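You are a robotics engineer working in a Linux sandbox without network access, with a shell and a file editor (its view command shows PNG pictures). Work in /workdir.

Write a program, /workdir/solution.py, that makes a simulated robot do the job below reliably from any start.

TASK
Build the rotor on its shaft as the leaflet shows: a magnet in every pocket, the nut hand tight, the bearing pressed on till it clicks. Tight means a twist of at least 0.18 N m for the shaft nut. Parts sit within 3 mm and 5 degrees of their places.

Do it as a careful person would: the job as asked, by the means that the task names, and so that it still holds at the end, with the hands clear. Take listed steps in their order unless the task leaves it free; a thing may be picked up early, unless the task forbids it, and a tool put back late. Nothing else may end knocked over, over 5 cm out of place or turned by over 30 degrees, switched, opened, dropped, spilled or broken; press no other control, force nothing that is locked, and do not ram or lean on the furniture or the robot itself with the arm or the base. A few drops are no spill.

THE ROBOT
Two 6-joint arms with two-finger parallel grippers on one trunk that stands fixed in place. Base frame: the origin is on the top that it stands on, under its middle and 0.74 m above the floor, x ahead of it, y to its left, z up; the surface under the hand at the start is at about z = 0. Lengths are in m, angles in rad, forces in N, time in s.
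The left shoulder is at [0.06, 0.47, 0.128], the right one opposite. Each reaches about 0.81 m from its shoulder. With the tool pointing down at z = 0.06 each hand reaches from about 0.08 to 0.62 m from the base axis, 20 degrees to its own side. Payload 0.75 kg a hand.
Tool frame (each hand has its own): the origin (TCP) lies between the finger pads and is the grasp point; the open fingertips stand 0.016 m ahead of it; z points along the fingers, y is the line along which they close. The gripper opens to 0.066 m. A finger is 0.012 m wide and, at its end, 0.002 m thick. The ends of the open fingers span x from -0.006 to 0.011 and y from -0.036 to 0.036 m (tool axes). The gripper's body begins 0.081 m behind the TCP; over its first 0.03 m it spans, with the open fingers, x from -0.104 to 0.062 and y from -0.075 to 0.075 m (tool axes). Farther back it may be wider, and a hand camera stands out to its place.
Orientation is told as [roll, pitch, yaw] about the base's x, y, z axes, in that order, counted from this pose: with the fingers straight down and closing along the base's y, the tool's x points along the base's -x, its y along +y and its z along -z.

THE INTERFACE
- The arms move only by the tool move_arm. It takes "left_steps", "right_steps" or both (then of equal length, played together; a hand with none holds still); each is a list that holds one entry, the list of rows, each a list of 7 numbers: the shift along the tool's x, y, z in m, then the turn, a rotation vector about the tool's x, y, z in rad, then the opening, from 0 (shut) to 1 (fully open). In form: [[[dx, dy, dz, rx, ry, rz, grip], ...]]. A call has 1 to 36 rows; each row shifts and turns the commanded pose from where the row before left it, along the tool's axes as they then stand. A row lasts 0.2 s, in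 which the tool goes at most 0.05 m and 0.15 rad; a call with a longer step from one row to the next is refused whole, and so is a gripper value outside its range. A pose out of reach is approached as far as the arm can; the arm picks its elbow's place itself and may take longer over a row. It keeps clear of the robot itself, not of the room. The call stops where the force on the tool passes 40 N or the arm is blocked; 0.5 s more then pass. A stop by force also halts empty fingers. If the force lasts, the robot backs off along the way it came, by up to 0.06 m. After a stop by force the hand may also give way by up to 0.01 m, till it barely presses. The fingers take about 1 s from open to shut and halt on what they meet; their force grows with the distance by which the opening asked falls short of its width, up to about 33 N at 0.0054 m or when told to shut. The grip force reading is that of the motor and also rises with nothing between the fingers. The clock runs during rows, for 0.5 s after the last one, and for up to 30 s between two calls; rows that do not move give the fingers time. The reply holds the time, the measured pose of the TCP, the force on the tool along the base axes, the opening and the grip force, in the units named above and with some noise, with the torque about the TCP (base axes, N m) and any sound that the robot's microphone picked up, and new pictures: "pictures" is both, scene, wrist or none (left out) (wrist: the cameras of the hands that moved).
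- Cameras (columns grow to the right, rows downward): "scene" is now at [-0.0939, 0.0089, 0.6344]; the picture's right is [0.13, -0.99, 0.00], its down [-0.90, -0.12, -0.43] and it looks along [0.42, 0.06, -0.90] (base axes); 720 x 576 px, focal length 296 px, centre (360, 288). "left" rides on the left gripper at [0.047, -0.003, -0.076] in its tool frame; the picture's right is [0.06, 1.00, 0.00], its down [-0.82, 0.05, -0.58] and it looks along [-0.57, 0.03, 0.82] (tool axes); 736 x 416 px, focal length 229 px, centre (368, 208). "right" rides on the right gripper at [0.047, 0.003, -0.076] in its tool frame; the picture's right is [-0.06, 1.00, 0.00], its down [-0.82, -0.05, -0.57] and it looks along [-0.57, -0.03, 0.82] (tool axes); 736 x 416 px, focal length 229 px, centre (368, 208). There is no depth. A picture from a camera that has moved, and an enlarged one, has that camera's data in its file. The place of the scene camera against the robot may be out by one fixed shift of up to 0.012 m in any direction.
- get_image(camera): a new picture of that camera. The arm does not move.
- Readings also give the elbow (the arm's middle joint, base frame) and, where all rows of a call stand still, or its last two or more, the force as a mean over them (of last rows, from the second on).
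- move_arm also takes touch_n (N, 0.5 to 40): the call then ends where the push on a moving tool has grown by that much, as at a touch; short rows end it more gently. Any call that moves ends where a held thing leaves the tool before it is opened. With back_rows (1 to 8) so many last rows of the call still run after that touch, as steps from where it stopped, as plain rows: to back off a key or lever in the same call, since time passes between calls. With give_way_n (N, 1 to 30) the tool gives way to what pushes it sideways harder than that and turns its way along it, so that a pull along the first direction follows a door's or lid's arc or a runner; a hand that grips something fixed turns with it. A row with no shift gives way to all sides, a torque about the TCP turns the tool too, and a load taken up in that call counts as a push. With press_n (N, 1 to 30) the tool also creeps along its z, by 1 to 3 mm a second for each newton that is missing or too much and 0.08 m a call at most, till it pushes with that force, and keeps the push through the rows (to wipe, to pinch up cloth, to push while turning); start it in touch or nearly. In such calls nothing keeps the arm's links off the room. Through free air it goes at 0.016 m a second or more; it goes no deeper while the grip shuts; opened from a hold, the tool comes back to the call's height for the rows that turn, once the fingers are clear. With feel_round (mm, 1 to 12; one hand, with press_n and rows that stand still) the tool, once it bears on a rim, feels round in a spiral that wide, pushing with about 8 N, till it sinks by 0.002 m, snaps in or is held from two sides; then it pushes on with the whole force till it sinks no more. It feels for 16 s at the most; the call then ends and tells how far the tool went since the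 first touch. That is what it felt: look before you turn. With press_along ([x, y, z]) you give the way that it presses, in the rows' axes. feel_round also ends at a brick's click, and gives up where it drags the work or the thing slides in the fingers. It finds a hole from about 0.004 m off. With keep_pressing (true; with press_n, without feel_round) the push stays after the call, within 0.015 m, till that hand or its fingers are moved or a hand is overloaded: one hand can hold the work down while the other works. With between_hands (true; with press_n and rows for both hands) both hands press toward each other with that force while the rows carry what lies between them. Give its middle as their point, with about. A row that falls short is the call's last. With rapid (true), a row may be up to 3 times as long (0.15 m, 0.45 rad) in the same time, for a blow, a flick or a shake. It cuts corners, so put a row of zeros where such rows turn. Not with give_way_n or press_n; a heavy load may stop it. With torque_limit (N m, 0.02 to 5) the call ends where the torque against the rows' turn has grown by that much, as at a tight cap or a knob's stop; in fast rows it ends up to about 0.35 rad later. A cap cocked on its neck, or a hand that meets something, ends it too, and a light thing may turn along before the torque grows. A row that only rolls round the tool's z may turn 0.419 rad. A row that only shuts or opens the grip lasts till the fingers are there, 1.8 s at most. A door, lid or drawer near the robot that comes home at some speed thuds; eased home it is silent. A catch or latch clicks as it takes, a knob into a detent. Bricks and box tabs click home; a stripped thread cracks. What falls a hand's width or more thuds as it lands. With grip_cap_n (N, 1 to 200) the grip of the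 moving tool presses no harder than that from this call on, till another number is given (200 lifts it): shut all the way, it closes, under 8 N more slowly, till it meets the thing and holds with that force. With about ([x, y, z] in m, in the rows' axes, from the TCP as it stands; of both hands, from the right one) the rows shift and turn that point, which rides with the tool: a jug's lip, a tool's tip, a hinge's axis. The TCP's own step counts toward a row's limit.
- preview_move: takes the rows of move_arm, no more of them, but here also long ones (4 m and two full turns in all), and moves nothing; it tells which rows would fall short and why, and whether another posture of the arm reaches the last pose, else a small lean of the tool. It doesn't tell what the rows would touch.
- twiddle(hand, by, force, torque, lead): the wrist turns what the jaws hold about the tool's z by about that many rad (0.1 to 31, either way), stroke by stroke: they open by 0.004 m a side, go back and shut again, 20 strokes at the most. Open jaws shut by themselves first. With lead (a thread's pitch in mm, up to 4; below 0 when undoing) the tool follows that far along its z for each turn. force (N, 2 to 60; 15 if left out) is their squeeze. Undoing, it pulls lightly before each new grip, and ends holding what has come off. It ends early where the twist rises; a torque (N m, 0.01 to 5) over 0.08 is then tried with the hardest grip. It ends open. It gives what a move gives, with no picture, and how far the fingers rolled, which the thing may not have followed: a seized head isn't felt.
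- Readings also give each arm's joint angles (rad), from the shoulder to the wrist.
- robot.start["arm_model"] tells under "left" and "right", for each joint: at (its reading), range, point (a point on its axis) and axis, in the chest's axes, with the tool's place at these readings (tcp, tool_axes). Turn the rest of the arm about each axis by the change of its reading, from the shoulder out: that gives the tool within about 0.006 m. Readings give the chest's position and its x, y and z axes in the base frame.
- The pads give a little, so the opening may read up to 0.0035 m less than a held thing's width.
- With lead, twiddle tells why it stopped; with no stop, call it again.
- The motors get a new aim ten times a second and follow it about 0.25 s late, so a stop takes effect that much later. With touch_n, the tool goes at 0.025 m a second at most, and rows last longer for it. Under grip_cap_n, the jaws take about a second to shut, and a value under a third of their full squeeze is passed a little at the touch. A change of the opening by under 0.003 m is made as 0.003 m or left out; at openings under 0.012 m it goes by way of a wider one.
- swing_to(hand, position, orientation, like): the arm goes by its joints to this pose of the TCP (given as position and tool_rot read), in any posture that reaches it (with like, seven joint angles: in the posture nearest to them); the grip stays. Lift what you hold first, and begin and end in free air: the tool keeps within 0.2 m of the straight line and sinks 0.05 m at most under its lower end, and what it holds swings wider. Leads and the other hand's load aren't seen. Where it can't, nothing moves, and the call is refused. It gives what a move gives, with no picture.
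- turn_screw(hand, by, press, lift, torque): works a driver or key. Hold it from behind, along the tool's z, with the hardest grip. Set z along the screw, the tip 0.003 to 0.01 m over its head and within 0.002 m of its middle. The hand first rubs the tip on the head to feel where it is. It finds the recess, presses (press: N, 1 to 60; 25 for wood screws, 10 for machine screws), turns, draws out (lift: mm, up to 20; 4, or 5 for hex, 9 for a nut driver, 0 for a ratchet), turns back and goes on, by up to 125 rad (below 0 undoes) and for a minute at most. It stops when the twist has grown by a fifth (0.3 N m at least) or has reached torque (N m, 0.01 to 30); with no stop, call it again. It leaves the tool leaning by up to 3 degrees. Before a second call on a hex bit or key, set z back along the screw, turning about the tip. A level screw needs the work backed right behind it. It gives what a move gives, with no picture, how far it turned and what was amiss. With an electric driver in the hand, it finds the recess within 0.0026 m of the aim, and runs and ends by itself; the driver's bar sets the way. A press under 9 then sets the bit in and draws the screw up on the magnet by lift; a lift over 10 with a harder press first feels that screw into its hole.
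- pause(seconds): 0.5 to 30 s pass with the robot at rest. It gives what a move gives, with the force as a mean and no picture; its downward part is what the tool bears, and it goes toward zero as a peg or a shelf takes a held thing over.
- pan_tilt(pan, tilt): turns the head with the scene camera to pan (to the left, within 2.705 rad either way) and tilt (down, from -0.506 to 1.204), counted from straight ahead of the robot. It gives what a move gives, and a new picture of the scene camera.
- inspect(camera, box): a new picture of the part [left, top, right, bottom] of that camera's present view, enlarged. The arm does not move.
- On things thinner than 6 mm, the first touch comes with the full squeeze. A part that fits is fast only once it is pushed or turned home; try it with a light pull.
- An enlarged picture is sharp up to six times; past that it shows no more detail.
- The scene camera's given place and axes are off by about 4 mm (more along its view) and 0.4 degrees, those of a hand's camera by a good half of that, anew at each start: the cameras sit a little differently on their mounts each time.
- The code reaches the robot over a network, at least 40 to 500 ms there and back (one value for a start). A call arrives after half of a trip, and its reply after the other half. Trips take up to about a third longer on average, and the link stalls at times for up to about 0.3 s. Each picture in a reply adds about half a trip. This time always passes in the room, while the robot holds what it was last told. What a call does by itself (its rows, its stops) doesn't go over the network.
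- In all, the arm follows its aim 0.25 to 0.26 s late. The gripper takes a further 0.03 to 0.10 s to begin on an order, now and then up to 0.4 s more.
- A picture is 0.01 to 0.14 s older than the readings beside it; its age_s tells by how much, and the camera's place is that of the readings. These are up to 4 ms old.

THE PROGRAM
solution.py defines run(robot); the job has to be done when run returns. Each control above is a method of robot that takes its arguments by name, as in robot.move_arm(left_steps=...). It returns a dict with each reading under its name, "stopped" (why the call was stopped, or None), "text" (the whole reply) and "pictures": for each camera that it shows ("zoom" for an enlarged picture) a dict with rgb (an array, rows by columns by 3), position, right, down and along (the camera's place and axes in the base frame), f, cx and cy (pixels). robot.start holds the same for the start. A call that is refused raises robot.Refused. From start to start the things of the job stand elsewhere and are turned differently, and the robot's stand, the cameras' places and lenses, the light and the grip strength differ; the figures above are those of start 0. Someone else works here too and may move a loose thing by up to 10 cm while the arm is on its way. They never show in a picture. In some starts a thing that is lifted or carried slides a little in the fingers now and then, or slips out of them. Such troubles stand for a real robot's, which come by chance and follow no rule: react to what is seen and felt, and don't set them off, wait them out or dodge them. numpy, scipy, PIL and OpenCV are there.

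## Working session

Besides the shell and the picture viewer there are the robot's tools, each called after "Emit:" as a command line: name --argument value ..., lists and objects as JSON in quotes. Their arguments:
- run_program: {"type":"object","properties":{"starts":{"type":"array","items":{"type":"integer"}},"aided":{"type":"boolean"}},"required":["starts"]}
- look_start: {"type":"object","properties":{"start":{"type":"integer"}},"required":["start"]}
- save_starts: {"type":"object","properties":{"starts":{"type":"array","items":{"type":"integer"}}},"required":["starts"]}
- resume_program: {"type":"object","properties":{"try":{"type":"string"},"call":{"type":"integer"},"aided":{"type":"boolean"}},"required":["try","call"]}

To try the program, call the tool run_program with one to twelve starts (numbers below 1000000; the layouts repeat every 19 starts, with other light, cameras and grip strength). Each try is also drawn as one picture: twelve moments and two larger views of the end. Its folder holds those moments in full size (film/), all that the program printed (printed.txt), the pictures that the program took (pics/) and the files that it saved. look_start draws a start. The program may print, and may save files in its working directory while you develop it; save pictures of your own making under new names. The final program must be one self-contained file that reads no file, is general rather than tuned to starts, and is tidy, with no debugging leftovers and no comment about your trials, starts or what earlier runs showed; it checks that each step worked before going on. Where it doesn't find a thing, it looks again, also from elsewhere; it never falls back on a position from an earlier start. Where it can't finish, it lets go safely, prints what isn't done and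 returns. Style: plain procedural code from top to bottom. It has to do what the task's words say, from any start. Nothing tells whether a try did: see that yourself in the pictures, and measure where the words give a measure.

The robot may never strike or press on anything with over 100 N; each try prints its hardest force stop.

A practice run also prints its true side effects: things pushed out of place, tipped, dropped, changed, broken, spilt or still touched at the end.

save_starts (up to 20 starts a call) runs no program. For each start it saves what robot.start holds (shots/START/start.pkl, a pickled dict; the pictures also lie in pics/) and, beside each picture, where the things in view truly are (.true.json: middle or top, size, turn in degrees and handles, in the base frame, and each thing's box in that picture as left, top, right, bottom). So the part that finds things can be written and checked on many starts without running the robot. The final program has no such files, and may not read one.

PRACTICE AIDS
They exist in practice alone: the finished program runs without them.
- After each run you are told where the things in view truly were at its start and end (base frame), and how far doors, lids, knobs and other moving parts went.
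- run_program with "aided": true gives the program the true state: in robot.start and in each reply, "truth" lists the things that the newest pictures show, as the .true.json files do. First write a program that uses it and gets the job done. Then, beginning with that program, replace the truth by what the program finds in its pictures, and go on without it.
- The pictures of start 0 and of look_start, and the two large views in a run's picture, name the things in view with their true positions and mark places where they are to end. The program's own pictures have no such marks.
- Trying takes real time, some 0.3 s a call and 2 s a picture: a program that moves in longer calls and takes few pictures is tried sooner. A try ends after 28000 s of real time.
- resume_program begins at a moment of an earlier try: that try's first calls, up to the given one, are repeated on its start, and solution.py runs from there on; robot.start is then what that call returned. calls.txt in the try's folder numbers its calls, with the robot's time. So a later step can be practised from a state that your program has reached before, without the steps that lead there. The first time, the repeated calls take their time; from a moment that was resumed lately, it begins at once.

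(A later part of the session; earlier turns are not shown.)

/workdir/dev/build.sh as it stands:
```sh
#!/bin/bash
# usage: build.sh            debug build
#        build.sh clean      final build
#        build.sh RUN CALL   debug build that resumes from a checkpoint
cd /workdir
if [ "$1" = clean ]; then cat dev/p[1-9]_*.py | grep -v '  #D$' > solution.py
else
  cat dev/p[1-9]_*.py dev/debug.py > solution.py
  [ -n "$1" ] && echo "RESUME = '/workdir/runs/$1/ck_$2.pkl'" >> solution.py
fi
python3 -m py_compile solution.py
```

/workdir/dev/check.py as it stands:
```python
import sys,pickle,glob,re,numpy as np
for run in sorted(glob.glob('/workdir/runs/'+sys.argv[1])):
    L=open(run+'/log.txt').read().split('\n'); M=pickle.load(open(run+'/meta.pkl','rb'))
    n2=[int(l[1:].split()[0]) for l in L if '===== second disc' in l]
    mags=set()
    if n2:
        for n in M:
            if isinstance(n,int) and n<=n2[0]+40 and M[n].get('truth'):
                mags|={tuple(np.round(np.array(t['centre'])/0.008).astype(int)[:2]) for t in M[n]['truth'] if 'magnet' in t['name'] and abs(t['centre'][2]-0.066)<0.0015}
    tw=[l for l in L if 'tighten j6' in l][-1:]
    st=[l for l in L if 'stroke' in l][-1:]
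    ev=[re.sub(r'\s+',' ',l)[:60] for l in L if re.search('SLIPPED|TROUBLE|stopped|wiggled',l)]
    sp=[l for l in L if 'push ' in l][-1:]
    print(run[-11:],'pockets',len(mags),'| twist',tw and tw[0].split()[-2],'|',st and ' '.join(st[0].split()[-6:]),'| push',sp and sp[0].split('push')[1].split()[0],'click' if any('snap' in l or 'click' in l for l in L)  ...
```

```bash
cd /workdir && dev/build.sh clean && md5sum solution.py && wc -l solution.py && grep -nE 'log\(|state\(|DBG|HOOK|pickle|open\(' solution.py; awk 'length>120' solution.py | wc -l; mkdir -p dev/old/v17 && cp dev/p*_*.py dev/old/v17/ && cp solution.py dev/old/v17/ && ls dev/old/v17 && python3 dev/check.py '077_*' | tail -30
```

```text
be02f4d29952b862d849beb84436ed6a  solution.py
2015 solution.py
420:    return np.exp(np.average(np.log(good + 0.02), weights=1 / alike.sum(1))) * min(1, 1.5 * seen.mean())
0
p1_geom.py
p2_models.py
p3_vision.py
p4_arm.py
p5_look.py
p6_plan.py
p7_handle.py
p8_mount.py
p9_a_astray.py
p9_z_run.py
solution.py
7_start1084 pockets 7 | twist 0.34 | stroke 7 z 88.1 left 0.2 | push 14 click | slips 0 wig 17 looks 0 []
77_start146 pockets 6 | twist 0.34 | stroke 7 z 86.1 left 0.2 | push 14 click | slips 0 wig 5 looks 0 []
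77_start147 pockets 6 | twist 0.33 | stroke 7 z 87.3 left 0.2 | push 14 click | slips 1 wig 13 looks 1 []
77_start148 pockets 6 | twist 0.36 | stroke 7 z 86.1 left 0.2 | push 18 click | slips 0 wig 5 looks 0 []
77_start149 pockets 6 | twist 0.38 | stroke 7 z 87.9 left 0.2 | push 14 click | slips 1 wig 2 looks 3 []
77_start150 pockets 6 | twist 0.35 | stroke 7 z 87.8 left 0.1 | push 18 click | slips 0 wig 6 looks 0 []
77_start151 pockets 7 | twist 0.38 | stroke 7 z 87.3 left 0.2 | push 14 click | slips 0 wig 3 looks 0 []
77_start152 pockets 6 | twist 0.35 | stroke 7 z 87.0 left 0.2 | push 14 click | slips 0 wig 9 looks 0 []
77_start153 pockets 7 | twist 0.34 | stroke 7 z 87.3 left 0.2 | push 14 click | slips 0 wig 5 looks 0 []
77_start154 pockets 6 | twist 0.38 | stroke 7 z 87.0 left 0.2 | push 14 click | slips 0 wig 3 looks 0 []
77_start155 pockets 6 | twist 0.39 | stroke 7 z 87.1 left 0.2 | push 14 click | slips 0 wig 5 looks 0 []
77_start156 pockets 6 | twist 0.33 | stroke 7 z 88.2 left 0.2 | push 14 click | slips 0 wig 4 looks 0 []
```

```bash
cd /workdir && cat > /tmp/unused.py <<'E'
import ast,re,collections
src=open('solution.py').read()
t=ast.parse(src)
names=collections.Counter(n.id for n in ast.walk(t) if isinstance(n,ast.Name) and isinstance(n.ctx,ast.Load))
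for n in t.body:
    if isinstance(n,ast.FunctionDef):
        if names[n.name]==0 and n.name!='run': print('unused fn',n.name)
        loads={m.id for m in ast.walk(n) if isinstance(m,ast.Name) and isinstance(m.ctx,ast.Load)}
        for m in ast.walk(n):
            if isinstance(m,ast.Name) and isinstance(m.ctx,ast.Store) and m.id not in loads and m.id!='_': print('unused local',n.name,m.id)
        for a in n.args.args:
            if a.arg not in loads: print('unused arg',n.name,a.arg)
    elif isinstance(n,ast.Assign):
        for tg in n.targets:
            for m in ast.walk(tg):
                if isinstance(m,ast.Name) and names[m.id]==0: print('unused const',m.id)
    elif isinstance(n,(ast.Import,ast.ImportFrom)):
        for a in n.names:
            nm=(a.asname or a.name).split('.')[0]
            if names[nm]==0: print('unused import',nm)
E
python3 /tmp/unused.py; grep -nE '#.*(trial|start [0-9]|earlier run|tried|run [0-9])' solution.py; sed -n 1,140p solution.py
```

```text
"""Builds the rotor on its shaft: disc, stack, six magnets, disc, nut, bearing.

The things are found by fitting their outlines to the head camera's picture. Each arm is calibrated by
looking at the shaft's stand. Then each part is seen again from close by, gripped, seen in the hand,
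mounted, and checked in its place. A part that has been moved or has fallen is searched for and stood up.
"""
import re
from contextlib import suppress
from itertools import permutations, product
from types import SimpleNamespace

import cv2
import numpy as np
from scipy.optimize import least_squares
from scipy.spatial import ConvexHull
from scipy.spatial.transform import Rotation


class Trouble(Exception):
    """Something that keeps the job from being finished."""


class Slipped(Exception):
    """The part has left the fingers."""


# ---------------------------------------------------------------- geometry
# A pose is a 4 x 4 matrix. A part's frame has its origin in the middle of its underside.

MM = 0.001
DEG = np.pi / 180
UP = np.array([0.0, 0.0, 1.0])
FINGERS_DOWN = np.diag([-1.0, 1.0, -1.0])
FULL_GAP = 0.066
TIPS = 0.0163  # from the TCP on to the fingertips
WRIST = 0.2  # from the TCP back to the wrist
STRETCH = 0.6  # the farthest that the wrist goes from the shoulder
CRUISE = 0.175  # the TCP's height on the way, clear of the shaft with any part in the hand


def rot(vector):
    return Rotation.from_rotvec(vector).as_matrix()


def rotvec(matrix):
    return Rotation.from_matrix(matrix[:3, :3]).as_rotvec()


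def rz(angle):
    c, s = np.cos(angle), np.sin(angle)
    return np.array([[c, -s, 0], [s, c, 0], [0, 0, 1.0]])


def pose(position=(0, 0, 0), axes=np.eye(3)):
    T = np.eye(4)
    T[:3, :3], T[:3, 3] = axes, position
    return T


def inv(T):
    return pose(-T[:3, :3].T @ T[:3, 3], T[:3, :3].T)


def apply(T, points):
    return np.asarray(points) @ T[:3, :3].T + T[:3, 3]


def shifted(T, shift):
    return pose(T[:3, 3] + shift, T[:3, :3])


def nudged(T, change):
    """The pose shifted by change[:3] and turned about its own origin by change[3:]."""
    return pose(T[:3, 3] + change[:3], rot(change[3:]) @ T[:3, :3])


def difference(A, B):
    """The change that nudges B onto A."""
    return np.r_[A[:3, 3] - B[:3, 3], rotvec(A[:3, :3] @ B[:3, :3].T)]


def heading(T):
    return np.arctan2(T[1, 0] - T[0, 1], T[0, 0] + T[1, 1])


def lean(T):
    return np.arccos(np.clip(T[2, 2], -1, 1))


def wrap(angle, period=2 * np.pi):
    return (angle + period / 2) % period - period / 2


def norm(vectors):
    return np.linalg.norm(vectors, axis=-1)


def unit(vectors):
    return vectors / np.maximum(norm(vectors), 1e-12)[..., None]


def grid(half, step, heights=(0.0,)):
    """Shifts that fill a level square."""
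    side = np.arange(-round(half / step), round(half / step) + 1) * step
    return np.stack(np.meshgrid(side, side, heights), -1).reshape(-1, 3)


# The part of the table that is searched, in square cells.
CELL = 0.16
CELLS = np.array([(x, y, 0) for x in np.arange(-0.04, 0.5, CELL) for y in np.arange(-0.4, 0.41, CELL)])


# ---------------------------------------------------------------- outlines of the parts (sizes in mm)
# An outline has a row for each sample of an edge: its point, its tangent, the side from which it
# is seen, and the colour that grows outward across it (zero where any contrast will do).

ANY = np.zeros(3)
DARK = np.array([0.58, 0.58, 0.58])
YELLOW = np.array([-0.6, -0.2, 0.8])
RED = np.array([-0.8, 0.6, 0.2])


def level_edge(points, tangents, z, seen, colour):
    count = len(points)
    tangents = np.c_[tangents, np.zeros(count)]
    outward = np.cross(tangents, UP)
    side = {"top": np.tile(UP, (count, 1)), "near": outward, "far": -outward}[seen]
    return np.c_[points * MM, np.full(count, z * MM), tangents, side, np.tile(colour, (count, 1))]


def ring(radius, z, count, seen="top", colour=ANY, at=(0, 0), arc=(0, 360)):
    a = (arc[0] + (np.arange(count) + 0.5) / count * (arc[1] - arc[0])) * DEG
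    return level_edge(radius * np.c_[np.cos(a), np.sin(a)] + at, np.c_[-np.sin(a), np.cos(a)], z, seen, colour)


def chain(corners, z, step, seen="top", colour=ANY):
    """Straight level edges from corner to corner, counterclockwise."""
    edges = []
    for a, b in zip(np.array(corners[:-1], float), np.array(corners[1:], float)):
        along = np.linspace(0, 1, max(2, round(norm(b - a) / step)) + 2)[1:-1, None]
```

Emit:
run_program --starts '[1091,1092,1093,1094,1095,1096,1097,1098,1099,1100,1101,1102]'

```text
start 1091: the program ran to its end; ended at 1099 s after 598 calls; force stops 0; side effects: none; picture: runs/078_start1091/film.png
truly, at the start (base frame, m): lamination stack middle [0.316, 0.062, 0.016], turned 76.0 degrees; brass end disc middle [0.165, 0.092, 0.017], turned -120.0 degrees; brass end disc middle [0.165, 0.188, 0.017], turned -40.0 degrees; magnet blank middle [0.172, -0.19, 0.02], turned -90.0 degrees; magnet blank middle [0.172, -0.24, 0.02], turned -90.0 degrees; magnet blank middle [0.172, -0.29, 0.02], turned -90.0 degrees; magnet blank middle [0.228, -0.19, 0.02], turned -90.0 degrees; magnet blank middle [0.228, -0.24, 0.02], turned -90.0 degrees; magnet blank middle [0.228, -0.29, 0.02], turned -90.0 degrees; shaft nut middle [0.282, -0.114, 0.005], turned -85.0 degrees; rotor bearing middle [0.28, -0.017, 0.005], turned 103.0 degrees; rotor leaflet middle [0.477, -0.124, 0.133], turned -88.0 degrees; clipboard middle [0.465, 0.41, 0.009], turned -95.0 degrees
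truly, at the end (base frame, m): lamination stack middle [0.2, -0.05, 0.066], turned -92.0 degrees; brass end disc middle [0.2, -0.05, 0.047], turned -91.0 degrees; brass end disc middle [0.2, -0.05, 0.085], turned -90.0 degrees; rotor bearing middle [0.2, -0.05, 0.104], turned 63.0 degrees; clipboard middle [0.465, 0.41, 0.009], turned -95.0 degrees; rotor leaflet middle [0.477, -0.124, 0.133], turned -88.0 degrees
The nut is tightened with 0.35 N m.
The bearing is home, with a click.

start 1092: the program ran to its end; ended at 1213 s after 604 calls; force stops 0; side effects: none; picture: runs/078_start1092/film.png
truly, at the start (base frame, m): lamination stack middle [0.206, 0.169, 0.016], turned 52.0 degrees; brass end disc middle [0.115, 0.092, 0.017], turned -120.0 degrees; brass end disc middle [0.115, 0.188, 0.017], turned -40.0 degrees; magnet blank middle [0.122, -0.19, 0.02], turned -90.0 degrees; magnet blank middle [0.122, -0.24, 0.02], turned -90.0 degrees; magnet blank middle [0.122, -0.29, 0.02], turned -90.0 degrees; magnet blank middle [0.178, -0.19, 0.02], turned -90.0 degrees; magnet blank middle [0.178, -0.24, 0.02], turned -90.0 degrees; magnet blank middle [0.178, -0.29, 0.02], turned -90.0 degrees; shaft nut middle [0.259, -0.305, 0.005], turned -159.0 degrees; rotor bearing middle [0.217, 0.019, 0.005], turned 178.0 degrees; rotor leaflet middle [0.412, -0.137, 0.133], turned -83.0 degrees; clipboard middle [0.415, 0.41, 0.009], turned -95.0 degrees
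truly, at the end (base frame, m): lamination stack middle [0.15, -0.05, 0.066], turned -91.0 degrees; brass end disc middle [0.15, -0.05, 0.085], turned -91.0 degrees; rotor bearing middle [0.15, -0.05, 0.104], turned 58.0 degrees; clipboard middle [0.415, 0.41, 0.009], turned -95.0 degrees; rotor leaflet middle [0.412, -0.137, 0.133], turned -83.0 degrees
The nut is tightened with 0.39 N m.
The bearing is home, with a click.

start 1093: the program ran to its end; ended at 1283 s after 717 calls; force stops 0; side effects: none; picture: runs/078_start1093/film.png
truly, at the start (base frame, m): lamination stack middle [0.217, 0.071, 0.016], turned -43.0 degrees; brass end disc middle [0.115, 0.092, 0.017], turned -120.0 degrees; brass end disc middle [0.115, 0.188, 0.017], turned -40.0 degrees; magnet blank middle [0.122, -0.19, 0.02], turned -90.0 degrees; magnet blank middle [0.122, -0.24, 0.02], turned -90.0 degrees; magnet blank middle [0.122, -0.29, 0.02], turned -90.0 degrees; magnet blank middle [0.178, -0.19, 0.02], turned -90.0 degrees; magnet blank middle [0.178, -0.24, 0.02], turned -90.0 degrees; magnet blank middle [0.178, -0.29, 0.02], turned -90.0 degrees; shaft nut middle [0.232, -0.106, 0.005], turned 83.0 degrees; rotor bearing middle [0.063, -0.128, 0.005], turned 157.0 degrees; clipboard middle [0.415, 0.41, 0.009], turned -95.0 degrees; rotor leaflet middle [0.464, -0.009, 0.133], turned -93.0 degrees
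truly, at the end (base frame, m): lamination stack middle [0.15, -0.05, 0.066], turned -91.0 degrees; brass end disc middle [0.15, -0.05, 0.085], turned -91.0 degrees; brass end disc middle [0.15, -0.05, 0.047], turned -91.0 degrees; rotor bearing middle [0.15, -0.05, 0.104], turned 37.0 degrees; clipboard middle [0.415, 0.41, 0.009], turned -95.0 degrees
The nut is tightened with 0.35 N m.
The bearing is home, with a click.

start 1094: the program ran to its end; ended at 1139 s after 629 calls; force stops 0; side effects: none; picture: runs/078_start1094/film.png
truly, at the start (base frame, m): lamination stack middle [0.322, 0.172, 0.016], turned 25.0 degrees; brass end disc middle [0.213, 0.141, 0.017], turned -123.0 degrees; brass end disc middle [0.215, 0.238, 0.017], turned -40.0 degrees; magnet blank middle [0.222, -0.14, 0.02], turned -90.0 degrees; magnet blank middle [0.222, -0.19, 0.02], turned -90.0 degrees; magnet blank middle [0.222, -0.24, 0.02], turned -90.0 degrees; magnet blank middle [0.278, -0.14, 0.02], turned -90.0 degrees; magnet blank middle [0.278, -0.19, 0.02], turned -90.0 degrees; magnet blank middle [0.278, -0.24, 0.02], turned -90.0 degrees; shaft nut middle [0.411, -0.149, 0.005], turned 109.0 degrees; rotor bearing middle [0.058, -0.182, 0.005], turned 168.0 degrees; rotor leaflet middle [0.558, 0.004, 0.133], turned -89.0 degrees
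truly, at the end (base frame, m): lamination stack middle [0.25, 0.0, 0.066], turned -91.0 degrees; brass end disc middle [0.25, 0.0, 0.047], turned -91.0 degrees; brass end disc middle [0.25, 0.0, 0.085], turned -91.0 degrees; rotor bearing middle [0.25, 0.0, 0.104], turned -71.0 degrees; clipboard middle [0.515, 0.46, 0.009], turned -95.0 degrees
The nut is tightened with 0.35 N m.
The bearing is home, with a click.

start 1095: the program ran to its end; ended at 1318 s after 695 calls; force stops 0; side effects: none; picture: runs/078_start1095/film.png
truly, at the start (base frame, m): lamination stack middle [0.173, 0.155, 0.016], turned -168.0 degrees; brass end disc middle [0.065, 0.142, 0.017], turned -120.0 degrees; brass end disc middle [0.065, 0.24, 0.017], turned -39.0 degrees; magnet blank middle [0.072, -0.14, 0.02], turned -90.0 degrees; magnet blank middle [0.072, -0.19, 0.02], turned -90.0 degrees; magnet blank middle [0.072, -0.24, 0.02], turned -90.0 degrees; magnet blank middle [0.128, -0.14, 0.02], turned -90.0 degrees; magnet blank middle [0.128, -0.19, 0.02], turned -90.0 degrees; magnet blank middle [0.128, -0.24, 0.02], turned -90.0 degrees; shaft nut middle [0.002, 0.114, 0.005], turned 83.0 degrees; rotor bearing middle [0.241, -0.244, 0.005], turned -166.0 degrees; clipboard middle [0.365, 0.46, 0.009], turned -95.0 degrees; rotor leaflet middle [0.381, 0.015, 0.133], turned -86.0 degrees
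truly, at the end (base frame, m): lamination stack middle [0.1, 0.0, 0.066], turned -91.0 degrees; brass end disc middle [0.1, 0.0, 0.047], turned -91.0 degrees; brass end disc middle [0.1, 0.0, 0.085], turned -91.0 degrees; rotor bearing middle [0.1, 0.0, 0.104], turned 44.0 degrees; clipboard middle [0.365, 0.46, 0.009], turned -95.0 degrees
The nut is tightened with 0.34 N m.
The bearing is home, with a click.

start 1096: the program ran to its end; ended at 46 s after 32 calls; force stops 0; side effects: none; picture: runs/078_start1096/film.png
truly, at the start (base frame, m): lamination stack middle [0.206, 0.055, 0.016], turned 51.0 degrees; brass end disc middle [0.065, 0.092, 0.017], turned -120.0 degrees; brass end disc middle [0.065, 0.188, 0.017], turned -40.0 degrees; magnet blank middle [0.072, -0.19, 0.02], turned -90.0 degrees; magnet blank middle [0.072, -0.24, 0.02], turned -90.0 degrees; magnet blank middle [0.072, -0.29, 0.02], turned -90.0 degrees; magnet blank middle [0.128, -0.19, 0.02], turned -90.0 degrees; magnet blank middle [0.128, -0.24, 0.02], turned -90.0 degrees; magnet blank middle [0.128, -0.29, 0.02], turned -90.0 degrees; shaft nut middle [0.211, -0.283, 0.005], turned -143.0 degrees; rotor bearing middle [0.228, -0.351, 0.005], turned -149.0 degrees; clipboard middle [0.365, 0.41, 0.009], turned -95.0 degrees
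truly, at the end (base frame, m): lamination stack middle [0.206, 0.055, 0.016], turned 51.0 degrees; brass end disc middle [0.065, 0.092, 0.017], turned -120.0 degrees; brass end disc middle [0.065, 0.188, 0.017], turned -40.0 degrees; magnet blank middle [0.072, -0.19, 0.02], turned -90.0 degrees; magnet blank middle [0.072, -0.24, 0.02], turned -90.0 degrees; magnet blank middle [0.072, -0.29, 0.02], turned -90.0 degrees; magnet blank middle [0.128, -0.19, 0.02], turned -90.0 degrees; magnet blank middle [0.128, -0.24, 0.02], turned -90.0 degrees; magnet blank middle [0.128, -0.29, 0.02], turned -90.0 degrees; shaft nut middle [0.211, -0.283, 0.005], turned -143.0 degrees; rotor bearing middle [0.228, -0.351, 0.005], turned -149.0 degrees; clipboard middle [0.365, 0.41, 0.009], turned -95.0 degrees
Not done: first disc, stack, magnet 1, magnet 2, magnet 3, magnet 4, magnet 5, magnet 6, second disc, nut, tightening the nut, bearing - the shaft's stand or the magnets' tray is not to be seen

start 1097: the program ran to its end; ended at 1222 s after 638 calls; force stops 0; side effects: none; picture: runs/078_start1097/film.png
truly, at the start (base frame, m): lamination stack middle [0.274, 0.128, 0.016], turned -19.0 degrees; brass end disc middle [0.165, 0.092, 0.017], turned -120.0 degrees; brass end disc middle [0.165, 0.188, 0.017], turned -40.0 degrees; magnet blank middle [0.172, -0.19, 0.02], turned -90.0 degrees; magnet blank middle [0.172, -0.24, 0.02], turned -90.0 degrees; magnet blank middle [0.172, -0.29, 0.02], turned -90.0 degrees; magnet blank middle [0.228, -0.19, 0.02], turned -90.0 degrees; magnet blank middle [0.228, -0.24, 0.02], turned -90.0 degrees; magnet blank middle [0.228, -0.29, 0.02], turned -90.0 degrees; shaft nut middle [0.14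, 0.022, 0.005], turned -144.0 degrees; rotor bearing middle [0.335, -0.379, 0.005], turned -127.0 degrees; clipboard middle [0.465, 0.41, 0.009], turned -95.0 degrees; rotor leaflet middle [0.452, -0.073, 0.133], turned -95.0 degrees
truly, at the end (base frame, m): lamination stack middle [0.2, -0.05, 0.066], turned -91.0 degrees; brass end disc middle [0.2, -0.05, 0.085], turned -90.0 degrees; brass end disc middle [0.2, -0.05, 0.047], turned -90.0 degrees; rotor bearing middle [0.2, -0.05, 0.104], turned 13.0 degrees; clipboard middle [0.465, 0.41, 0.009], turned -95.0 degrees; rotor leaflet middle [0.452, -0.073, 0.133], turned -95.0 degrees
The nut is tightened with 0.35 N m.
The bearing is home, with a click.

start 1098: the program ran to its end; ended at 1109 s after 560 calls; force stops 0; side effects: none; picture: runs/078_start1098/film.png
truly, at the start (base frame, m): lamination stack middle [0.357, 0.018, 0.016], turned 147.0 degrees; brass end disc middle [0.215, 0.142, 0.017], turned -120.0 degrees; brass end disc middle [0.215, 0.238, 0.017], turned -40.0 degrees; magnet blank middle [0.222, -0.14, 0.02], turned -90.0 degrees; magnet blank middle [0.222, -0.19, 0.02], turned -90.0 degrees; magnet blank middle [0.222, -0.24, 0.02], turned -90.0 degrees; magnet blank middle [0.278, -0.14, 0.02], turned -90.0 degrees; magnet blank middle [0.278, -0.19, 0.02], turned -90.0 degrees; magnet blank middle [0.278, -0.24, 0.02], turned -90.0 degrees; shaft nut middle [0.368, -0.286, 0.005], turned 49.0 degrees; rotor bearing middle [0.119, -0.108, 0.005], turned 40.0 degrees; rotor leaflet middle [0.535, 0.067, 0.133], turned -95.0 degrees
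truly, at the end (base frame, m): lamination stack middle [0.25, 0.0, 0.066], turned -91.0 degrees; brass end disc middle [0.25, 0.0, 0.047], turned -91.0 degrees; brass end disc middle [0.25, 0.0, 0.085], turned -91.0 degrees; rotor bearing middle [0.25, 0.0, 0.104], turned 140.0 degrees; clipboard middle [0.515, 0.46, 0.009], turned -95.0 degrees
The nut is tightened with 0.33 N m.
The bearing is home, with a click.

start 1099: the program ran to its end; ended at 36 s after 38 calls; force stops 0; side effects: none; picture: runs/078_start1099/film.png
truly, at the start (base frame, m): lamination stack middle [0.018, 0.264, 0.016], turned 97.0 degrees; brass end disc middle [0.114, 0.144, 0.017], turned -116.0 degrees; brass end disc middle [0.115, 0.238, 0.017], turned -40.0 degrees; magnet blank middle [0.122, -0.14, 0.02], turned -90.0 degrees; magnet blank middle [0.122, -0.19, 0.02], turned -90.0 degrees; magnet blank middle [0.122, -0.24, 0.02], turned -90.0 degrees; magnet blank middle [0.178, -0.14, 0.02], turned -90.0 degrees; magnet blank middle [0.178, -0.19, 0.02], turned -90.0 degrees; magnet blank middle [0.178, -0.24, 0.02], turned -90.0 degrees; shaft nut middle [0.206, 0.066, 0.005], turned 176.0 degrees; rotor bearing middle [0.247, -0.266, 0.005], turned 11.0 degrees; clipboard middle [0.415, 0.46, 0.009], turned -95.0 degrees; rotor leaflet middle [0.458, 0.04, 0.133], turned -103.0 degrees
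truly, at the end (base frame, m): lamination stack middle [0.018, 0.264, 0.016], turned 97.0 degrees; brass end disc middle [0.114, 0.144, 0.017], turned -116.0 degrees; brass end disc middle [0.115, 0.238, 0.017], turned -40.0 degrees; magnet blank middle [0.122, -0.14, 0.02], turned -90.0 degrees; magnet blank middle [0.122, -0.19, 0.02], turned -90.0 degrees; magnet blank middle [0.122, -0.24, 0.02], turned -90.0 degrees; magnet blank middle [0.178, -0.14, 0.02], turned -90.0 degrees; magnet blank middle [0.178, -0.19, 0.02], turned -90.0 degrees; magnet blank middle [0.178, -0.24, 0.02], turned -90.0 degrees; shaft nut middle [0.206, 0.066, 0.005], turned 176.0 degrees; rotor bearing middle [0.247, -0.266, 0.005], turned 11.0 degrees; clipboard middle [0.415, 0.46, 0.009], turned -95.0 degrees
Not done: first disc, stack, magnet 1, magnet 2, magnet 3, magnet 4, magnet 5, magnet 6, second disc, nut, tightening the nut, bearing - the shaft's stand or the magnets' tray is not to be seen

start 1100: the program ran to its end; ended at 1080 s after 669 calls; force stops 0; side effects: none; picture: runs/078_start1100/film.png
truly, at the start (base frame, m): lamination stack middle [0.284, 0.265, 0.016], turned 147.0 degrees; brass end disc middle [0.165, 0.142, 0.017], turned -120.0 degrees; brass end disc middle [0.165, 0.238, 0.017], turned -40.0 degrees; magnet blank middle [0.172, -0.14, 0.02], turned -90.0 degrees; magnet blank middle [0.172, -0.19, 0.02], turned -90.0 degrees; magnet blank middle [0.172, -0.24, 0.02], turned -90.0 degrees; magnet blank middle [0.228, -0.14, 0.02], turned -90.0 degrees; magnet blank middle [0.228, -0.19, 0.02], turned -90.0 degrees; magnet blank middle [0.228, -0.24, 0.02], turned -90.0 degrees; shaft nut middle [0.272, 0.032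, 0.005], turned 125.0 degrees; rotor bearing middle [0.019, -0.109, 0.005], turned -141.0 degrees; rotor leaflet middle [0.449, -0.125, 0.133], turned -97.0 degrees
truly, at the end (base frame, m): lamination stack middle [0.2, 0.0, 0.066], turned -94.0 degrees; brass end disc middle [0.2, 0.0, 0.085], turned -91.0 degrees; brass end disc middle [0.2, 0.0, 0.047], turned -93.0 degrees; shaft nut middle [0.2, 0.0, 0.092], turned -91.0 degrees; rotor bearing middle [0.2, 0.0, 0.104], turned -1.0 degrees; clipboard middle [0.465, 0.46, 0.009], turned -95.0 degrees; rotor leaflet middle [0.449, -0.125, 0.133], turned -97.0 degrees
The nut is tightened with 0.33 N m.
The bearing is home, with a click.

start 1101: the program ran to its end; ended at 993 s after 557 calls; force stops 0; side effects: none; picture: runs/078_start1101/film.png
truly, at the start (base frame, m): lamination stack middle [0.262, 0.049, 0.016], turned 82.0 degrees; brass end disc middle [0.117, 0.142, 0.017], turned -106.0 degrees; brass end disc middle [0.115, 0.238, 0.017], turned -40.0 degrees; magnet blank middle [0.122, -0.14, 0.02], turned -90.0 degrees; magnet blank middle [0.122, -0.19, 0.02], turned -90.0 degrees; magnet blank middle [0.122, -0.24, 0.02], turned -90.0 degrees; magnet blank middle [0.178, -0.14, 0.02], turned -90.0 degrees; magnet blank middle [0.178, -0.19, 0.02], turned -90.0 degrees; magnet blank middle [0.178, -0.24, 0.02], turned -90.0 degrees; shaft nut middle [-0.024, -0.243, 0.005], turned -52.0 degrees; rotor bearing middle [0.277, -0.251, 0.005], turned 83.0 degrees; clipboard middle [0.415, 0.46, 0.009], turned -95.0 degrees
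truly, at the end (base frame, m): lamination stack middle [0.15, 0.0, 0.066], turned -90.0 degrees; brass end disc middle [0.15, 0.0, 0.047], turned -90.0 degrees; brass end disc middle [0.15, 0.0, 0.085], turned -91.0 degrees; rotor bearing middle [0.15, 0.0, 0.104], turned -97.0 degrees; clipboard middle [0.415, 0.46, 0.009], turned -95.0 degrees
The nut is tightened with 0.34 N m.
The bearing is home, with a click.

start 1102: the program ran to its end; ended at 891 s after 542 calls; force stops 0; side effects: none; picture: runs/078_start1102/film.png
truly, at the start (base frame, m): lamination stack middle [0.351, 0.041, 0.016], turned 68.0 degrees; brass end disc middle [0.215, 0.142, 0.017], turned -120.0 degrees; brass end disc middle [0.215, 0.238, 0.017], turned -40.0 degrees; magnet blank middle [0.222, -0.14, 0.02], turned -90.0 degrees; magnet blank middle [0.222, -0.19, 0.02], turned -90.0 degrees; magnet blank middle [0.222, -0.24, 0.02], turned -90.0 degrees; magnet blank middle [0.278, -0.14, 0.02], turned -90.0 degrees; magnet blank middle [0.278, -0.19, 0.02], turned -90.0 degrees; magnet blank middle [0.278, -0.24, 0.02], turned -90.0 degrees; shaft nut middle [0.348, -0.096, 0.005], turned 174.0 degrees; rotor bearing middle [0.109, -0.245, 0.005], turned -10.0 degrees; rotor leaflet middle [0.521, 0.073, 0.133], turned -95.0 degrees
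truly, at the end (base frame, m): lamination stack middle [0.25, 0.0, 0.066], turned -89.0 degrees; brass end disc middle [0.25, 0.0, 0.047], turned -89.0 degrees; brass end disc middle [0.25, 0.0, 0.085], turned -91.0 degrees; shaft nut middle [0.25, 0.0, 0.092], turned 104.0 degrees; rotor bearing middle [0.25, 0.0, 0.104], turned -70.0 degrees; clipboard middle [0.515, 0.46, 0.009], turned -95.0 degrees
The nut is tightened with 0.34 N m.
The bearing is home, with a click.
```

```bash
cd /workdir && cat runs/078_start1096/calls.txt | head -50; ls runs/078_start1096/pics; cat runs/078_start1099/calls.txt | head -50; ls runs/078_start1099/pics; cat dev/p5_look.py
```

```text
1 2.0 s move_arm
2 4.2 s move_arm
3 5.7 s pan_tilt
4 6.1 s get_image
5 6.6 s inspect
6 7.1 s inspect
7 7.5 s inspect
8 8.0 s inspect
9 8.4 s inspect
10 8.9 s inspect
11 17.1 s pan_tilt
12 17.6 s get_image
13 18.0 s inspect
14 18.5 s inspect
15 18.9 s inspect
16 19.4 s inspect
17 19.8 s inspect
18 20.3 s inspect
19 28.3 s pan_tilt
20 28.8 s get_image
21 29.2 s inspect
22 29.7 s inspect
23 30.1 s inspect
24 30.6 s inspect
25 31.0 s inspect
26 31.5 s inspect
27 39.2 s move_arm
28 40.6 s move_arm
29 42.0 s move_arm
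30 43.5 s move_arm
31 44.9 s move_arm
32 46.3 s move_arm
000_left.json
000_left.png
000_right.json
000_right.png
000_scene.json
000_scene.png
003_scene.json
003_scene.png
004_scene.json
004_scene.png
005_zoom.json
005_zoom.png
006_zoom.json
006_zoom.png
007_zoom.json
007_zoom.png
008_zoom.json
008_zoom.png
009_zoom.json
009_zoom.png
010_zoom.json
010_zoom.png
011_scene.json
011_scene.png
012_scene.json
012_scene.png
013_zoom.json
013_zoom.png
014_zoom.json
014_zoom.png
015_zoom.json
015_zoom.png
016_zoom.json
016_zoom.png
017_zoom.json
017_zoom.png
018_zoom.json
018_zoom.png
019_scene.json
019_scene.png
020_scene.json
020_scene.png
021_zoom.json
021_zoom.png
022_zoom.json
022_zoom.png
023_zoom.json
023_zoom.png
024_zoom.json
024_zoom.png
025_zoom.json
025_zoom.png
026_zoom.json
026_zoom.png
1 1.8 s move_arm
2 4.0 s move_arm
3 5.1 s pan_tilt
4 5.3 s get_image
5 5.4 s inspect
6 5.5 s inspect
7 5.7 s inspect
8 5.8 s inspect
9 5.9 s inspect
10 6.1 s inspect
11 13.4 s pan_tilt
12 13.6 s get_image
13 13.7 s inspect
14 13.8 s inspect
15 13.9 s inspect
16 14.1 s inspect
17 14.2 s inspect
18 14.3 s inspect
19 14.5 s inspect
20 14.6 s inspect
21 14.7 s inspect
22 22.0 s pan_tilt
23 22.1 s get_image
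24 22.2 s inspect
25 22.4 s inspect
26 22.5 s inspect
27 22.6 s inspect
28 22.8 s inspect
29 22.9 s inspect
30 23.0 s inspect
31 23.1 s inspect
32 23.3 s inspect
33 30.0 s move_arm
34 31.2 s move_arm
35 32.4 s move_arm
36 33.6 s move_arm
37 34.8 s move_arm
38 36.0 s move_arm
000_left.json
000_left.png
000_right.json
000_right.png
000_scene.json
000_scene.png
003_scene.json
003_scene.png
004_scene.json
004_scene.png
005_zoom.json
005_zoom.png
006_zoom.json
006_zoom.png
007_zoom.json
007_zoom.png
008_zoom.json
008_zoom.png
009_zoom.json
009_zoom.png
010_zoom.json
010_zoom.png
011_scene.json
011_scene.png
012_scene.json
012_scene.png
013_zoom.json
013_zoom.png
014_zoom.json
014_zoom.png
015_zoom.json
015_zoom.png
016_zoom.json
016_zoom.png
017_zoom.json
017_zoom.png
018_zoom.json
018_zoom.png
019_zoom.json
019_zoom.png
020_zoom.json
020_zoom.png
021_zoom.json
021_zoom.png
022_scene.json
022_scene.png
023_scene.json
023_scene.png
024_zoom.json
024_zoom.png
025_zoom.json
025_zoom.png
026_zoom.json
026_zoom.png
027_zoom.json
027_zoom.png
028_zoom.json
028_zoom.png
029_zoom.json
029_zoom.png
030_zoom.json
030_zoom.png
031_zoom.json
031_zoom.png
032_zoom.json
032_zoom.png
# ---------------------------------------------------------------- looking at the table


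def scene_view(robot):
    """The table as one enlarged picture, put together from tiles."""
    whole = robot.get_image(camera="scene")["pictures"]["scene"]
    camera, size = camera_pose(whole), np.array(whole["rgb"].shape[1::-1])
    tile = size // 3
    pixels = project(make_view(whole, camera), CELLS[:, None] + grid(CELL / 2, CELL / 2)).reshape(-1, 2)
    low, high = (np.clip(end, 0, size).astype(int) for end in (pixels.min(0) - 10, pixels.max(0)))
    rgb = cv2.resize(whole["rgb"], None, fx=3, fy=3, interpolation=cv2.INTER_CUBIC)
    for u in range(low[0], high[0], tile[0]):
        for v in range(low[1], high[1], tile[1]):
            corner = np.minimum((u, v), size - tile)
            left, top, right, bottom = box = [*map(int, corner), *map(int, corner + tile)]
            zoom = robot.inspect(camera="scene", box=box)["pictures"]["zoom"]
            rgb[3 * top:3 * bottom, 3 * left:3 * right] = cv2.resize(zoom["rgb"], tuple(3 * tile))
    view = make_view(dict(rgb=rgb, f=3 * whole["f"], cx=3 * whole["cx"], cy=3 * whole["cy"]), camera)
    view.cast = warmth_at(view, grid(0.2, 0.01) + (0.15, 0, 0))
    return view


def hide_sheets(view):
    """Hides the leaflet, whose drawings look like the parts, and other paper.
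    Gives, for each sheet, the points of the table that it covers."""
    points = grid(0.7, 0.004) + (0.3, 0, 0)
    side = int(np.sqrt(len(points)))
    colours = sample(view.image, project(view, points).reshape(side, side, 2))
    against_table = colours / np.median(colours.reshape(-1, 3)[norm(points - (0.15, 0, 0)) < 0.25], 0)
    tint = against_table[..., 0] / against_table[..., 2]
    white = (against_table[..., 0] > 1.12) & (tint > 1.1) & (tint < 1.3) | (colours.min(-1) > 240)
    white &= ((points[:, 0] > 0) & (points[:, 0] < 0.75) & (np.abs(points[:, 1]) < 0.6)).reshape(side, side)
    count, labels, stats, _ = cv2.connectedComponentsWithStats(white.astype(np.uint8))
    sheets = [points[labels.ravel() == k] for k in range(1, count) if stats[k, cv2.CC_STAT_AREA] > 500]
    for sheet in sheets:
        hide(view, sheet)
    return sheets


def coloured_like(view, part, T):
    """Discs and tray are yellow, stack and stand are not. The small parts mirror what is around them."""
    corners = apply(T, part.solid)
    points = corners.mean(0) + (corners - corners.mean(0)) * np.linspace(0.55, 0.85, 6)[:, None, None]
    return part.radius < 0.02 or (warmth_at(view, points) > 1.31) == (part is A_DISC or part is A_TRAY)


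def find_in_scene(view, part, count=1, rest=0.0):
    """The places of so many parts of a kind that lie at the height rest, or of fewer if they aren't all seen."""
    pixel = np.clip(part.radius / 14, 1.8 * MM, 4 * MM)
    found = locate(view, part, CELLS + rest * UP, CELL / 2, pixel, count + 5)
    found = [T for share, T in found if share > 0.55 and coloured_like(view, part, T)][:count]
    for T in found:
        hide(view, apply(T, part.solid))
    return found


def hand_view(arm, centre, radius):
    """The enlarged part of the hand camera's picture that shows a ball round the centre."""
    camera, lens = arm.tool @ arm.mount, arm.lens
    size = np.array(lens["rgb"].shape[1::-1])
    point = apply(inv(camera), centre)
    half = size / size[1] * np.clip(1.2 * radius * lens["f"] / point[2], size[1] / 12, size[1] / 2.1)
    middle = np.clip(point[:2] / point[2] * lens["f"] + (lens["cx"], lens["cy"]), half, size - half)
    box = [*map(int, middle - half), *map(int, middle + half)]
    picture = arm.robot.inspect(camera=arm.name, box=box)["pictures"]["zoom"]
    view = make_view(picture, camera)
    view.cast = arm.cast
    for solid in finger_solids(arm.gap):
        hide(view, apply(arm.tool, solid))
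    return view


# ---------------------------------------------------------------- calibration

# Places round the stand to look from: distance, height, and degrees aside from the way to the shoulder.
LOOKOUTS = [(0.06, 0.2, 0), (0.1, 0.17, 40), (0.11, 0.16, -20), (0.17, 0.11, 10), (0.09, 0.19, 20), (0.14, 0.14, -10)]


def measure_mount(arm):
    """Finds where the hand's camera truly sits, from its view of the fingers."""
    view = make_view(arm.robot.get_image(camera=arm.name)["pictures"][arm.name], arm.mount)
    edges = finger_edges(arm.gap)
    T = best_places(view, [pose()], edges, grid(0.009, 0.001, np.arange(-6, 7) * 0.002), 0.0008)[0]
    T = fit(view, T, edges, (5, 5, 5, 0.1, 0.1, 0.2), (2, 1.5, 1, 0.6, 0.5, 0.4))
    if support(view, T, edges)[0] < 0.8:
        return False
    arm.mount = inv(T) @ arm.mount
    return True


def sight_stand(view, stand, doubt):
    """The stand's pose as this view has it, if it is within doubt (m) of where it is expected."""
    edges = unshaded(view, stand, STAND_BASE, STAND_SOLIDS)
    shifts = grid(doubt, 0.002, np.linspace(-0.7, 0.7, 9) * doubt)
    T = best_places(view, turned(stand, range(-12, 13, 3)), thinned(edges, 90), shifts, 0.002)[0]
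    T = fit(view, T, edges, (10, 10, 10, 5, 5, 5), (5, 4, 3, 2, 1.5, 1))
    results = []
    for turn in grid(9 * DEG, 3 * DEG):
        guess = nudged(T, np.r_[0, 0, 0, turn])
        edges = unshaded(view, guess, STAND, STAND_SOLIDS)
        guess = fit(view, guess, edges, (10, 10, 10, 5, 5, 5), (4, 2.5, 1.5, 1, 0.6))
        results.append((*support(view, guess, edges), guess))
    share, seen, T = max(results, key=lambda entry: entry[0])
    return T if share > 0.72 and seen > 80 else None


def solve_offsets(arm, stand, sights):
    """Sets the joints' offsets so that all sights (joints, the stand in the tool's frame) agree."""
    def misses(x):
        arm.offsets, arm.shift = x[:6], x[6:]
        middle = pose((0, 0, 0.06))
        rows = [difference(true_pose(arm, joints) @ seen @ middle, stand @ middle) for joints, seen in sights]
        scaled = np.array(rows) / np.repeat([0.4 * MM, 0.2 * DEG], 3)
        return np.r_[scaled.ravel(), x[:6] / (3 * DEG), x[6:] / (8 * MM, 8 * MM, 2 * MM)]

    misses(least_squares(misses, np.r_[arm.offsets, arm.shift], x_scale=0.01, loss="soft_l1").x)
    arm.tool = true_pose(arm, arm.joints)


def calibrate(arm, stand):
    """Looks at the stand from several sides to learn how the arm's readings are off. Gives the views."""
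    towards_arm = arm.points[1, :2] - stand[:2, 3]
    beyond_reach = max(0, norm(towards_arm) - 0.55)
    sights, views, mounted = [], [], measure_mount(arm)
    for distance, height, aside in LOOKOUTS:
        azimuth = np.arctan2(towards_arm[1], towards_arm[0]) - arm.side * aside * DEG
        move(arm, hand_pose(stand[:3, 3] + rz(azimuth) @ (distance + beyond_reach, 0, height), azimuth + np.pi), rest=3)
        mounted = mounted or measure_mount(arm)
        view = hand_view(arm, stand[:3, 3] + 0.05 * UP, 0.08 if sights else 0.13)
        T = sight_stand(view, stand, 0.016 if sights else 0.05)
        if mounted and T is not None:
            sights.append((arm.joints, inv(arm.tool) @ T))
            view.camera = stand @ inv(T) @ view.camera
            views.append(view)
            solve_offsets(arm, stand, sights)
        if len(sights) == 4:
            break
    if len(sights) < 2:
        raise Trouble("the %s hand's camera does not find the shaft's stand" % arm.name)
    arm.cast = np.median([warmth(view.image[view.hidden == 0]) for view in views])
    log('cast', arm.name, arm.cast)  #D
    return views


def face_key(stand, views):
    """The stand's pose, turned so that its x points to the key: the dark stripe on the shaft."""
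    heights = np.linspace(55, 80, 12)
    shades = []
    for T in turned(stand, (0, 90, 180, 270)):
        seen = []
        for view in views:
            stripe, middle = (project(view, apply(T, cuboid([r], [0], heights))) for r in (8.6, 0))
            if unit(view.camera[:2, 3] - T[:2, 3]) @ T[:2, 0] > 0.15 and in_sight(view, stripe).all():
                light = np.percentile(sample(view.image, np.array([stripe, middle])), 90)
                seen.append(np.median(sample(view.image, stripe[None])) / light)
        shades.append(np.mean(seen) if seen else 0.8)
    return turned(stand, [90 * np.argmin(shades)])[0]
```

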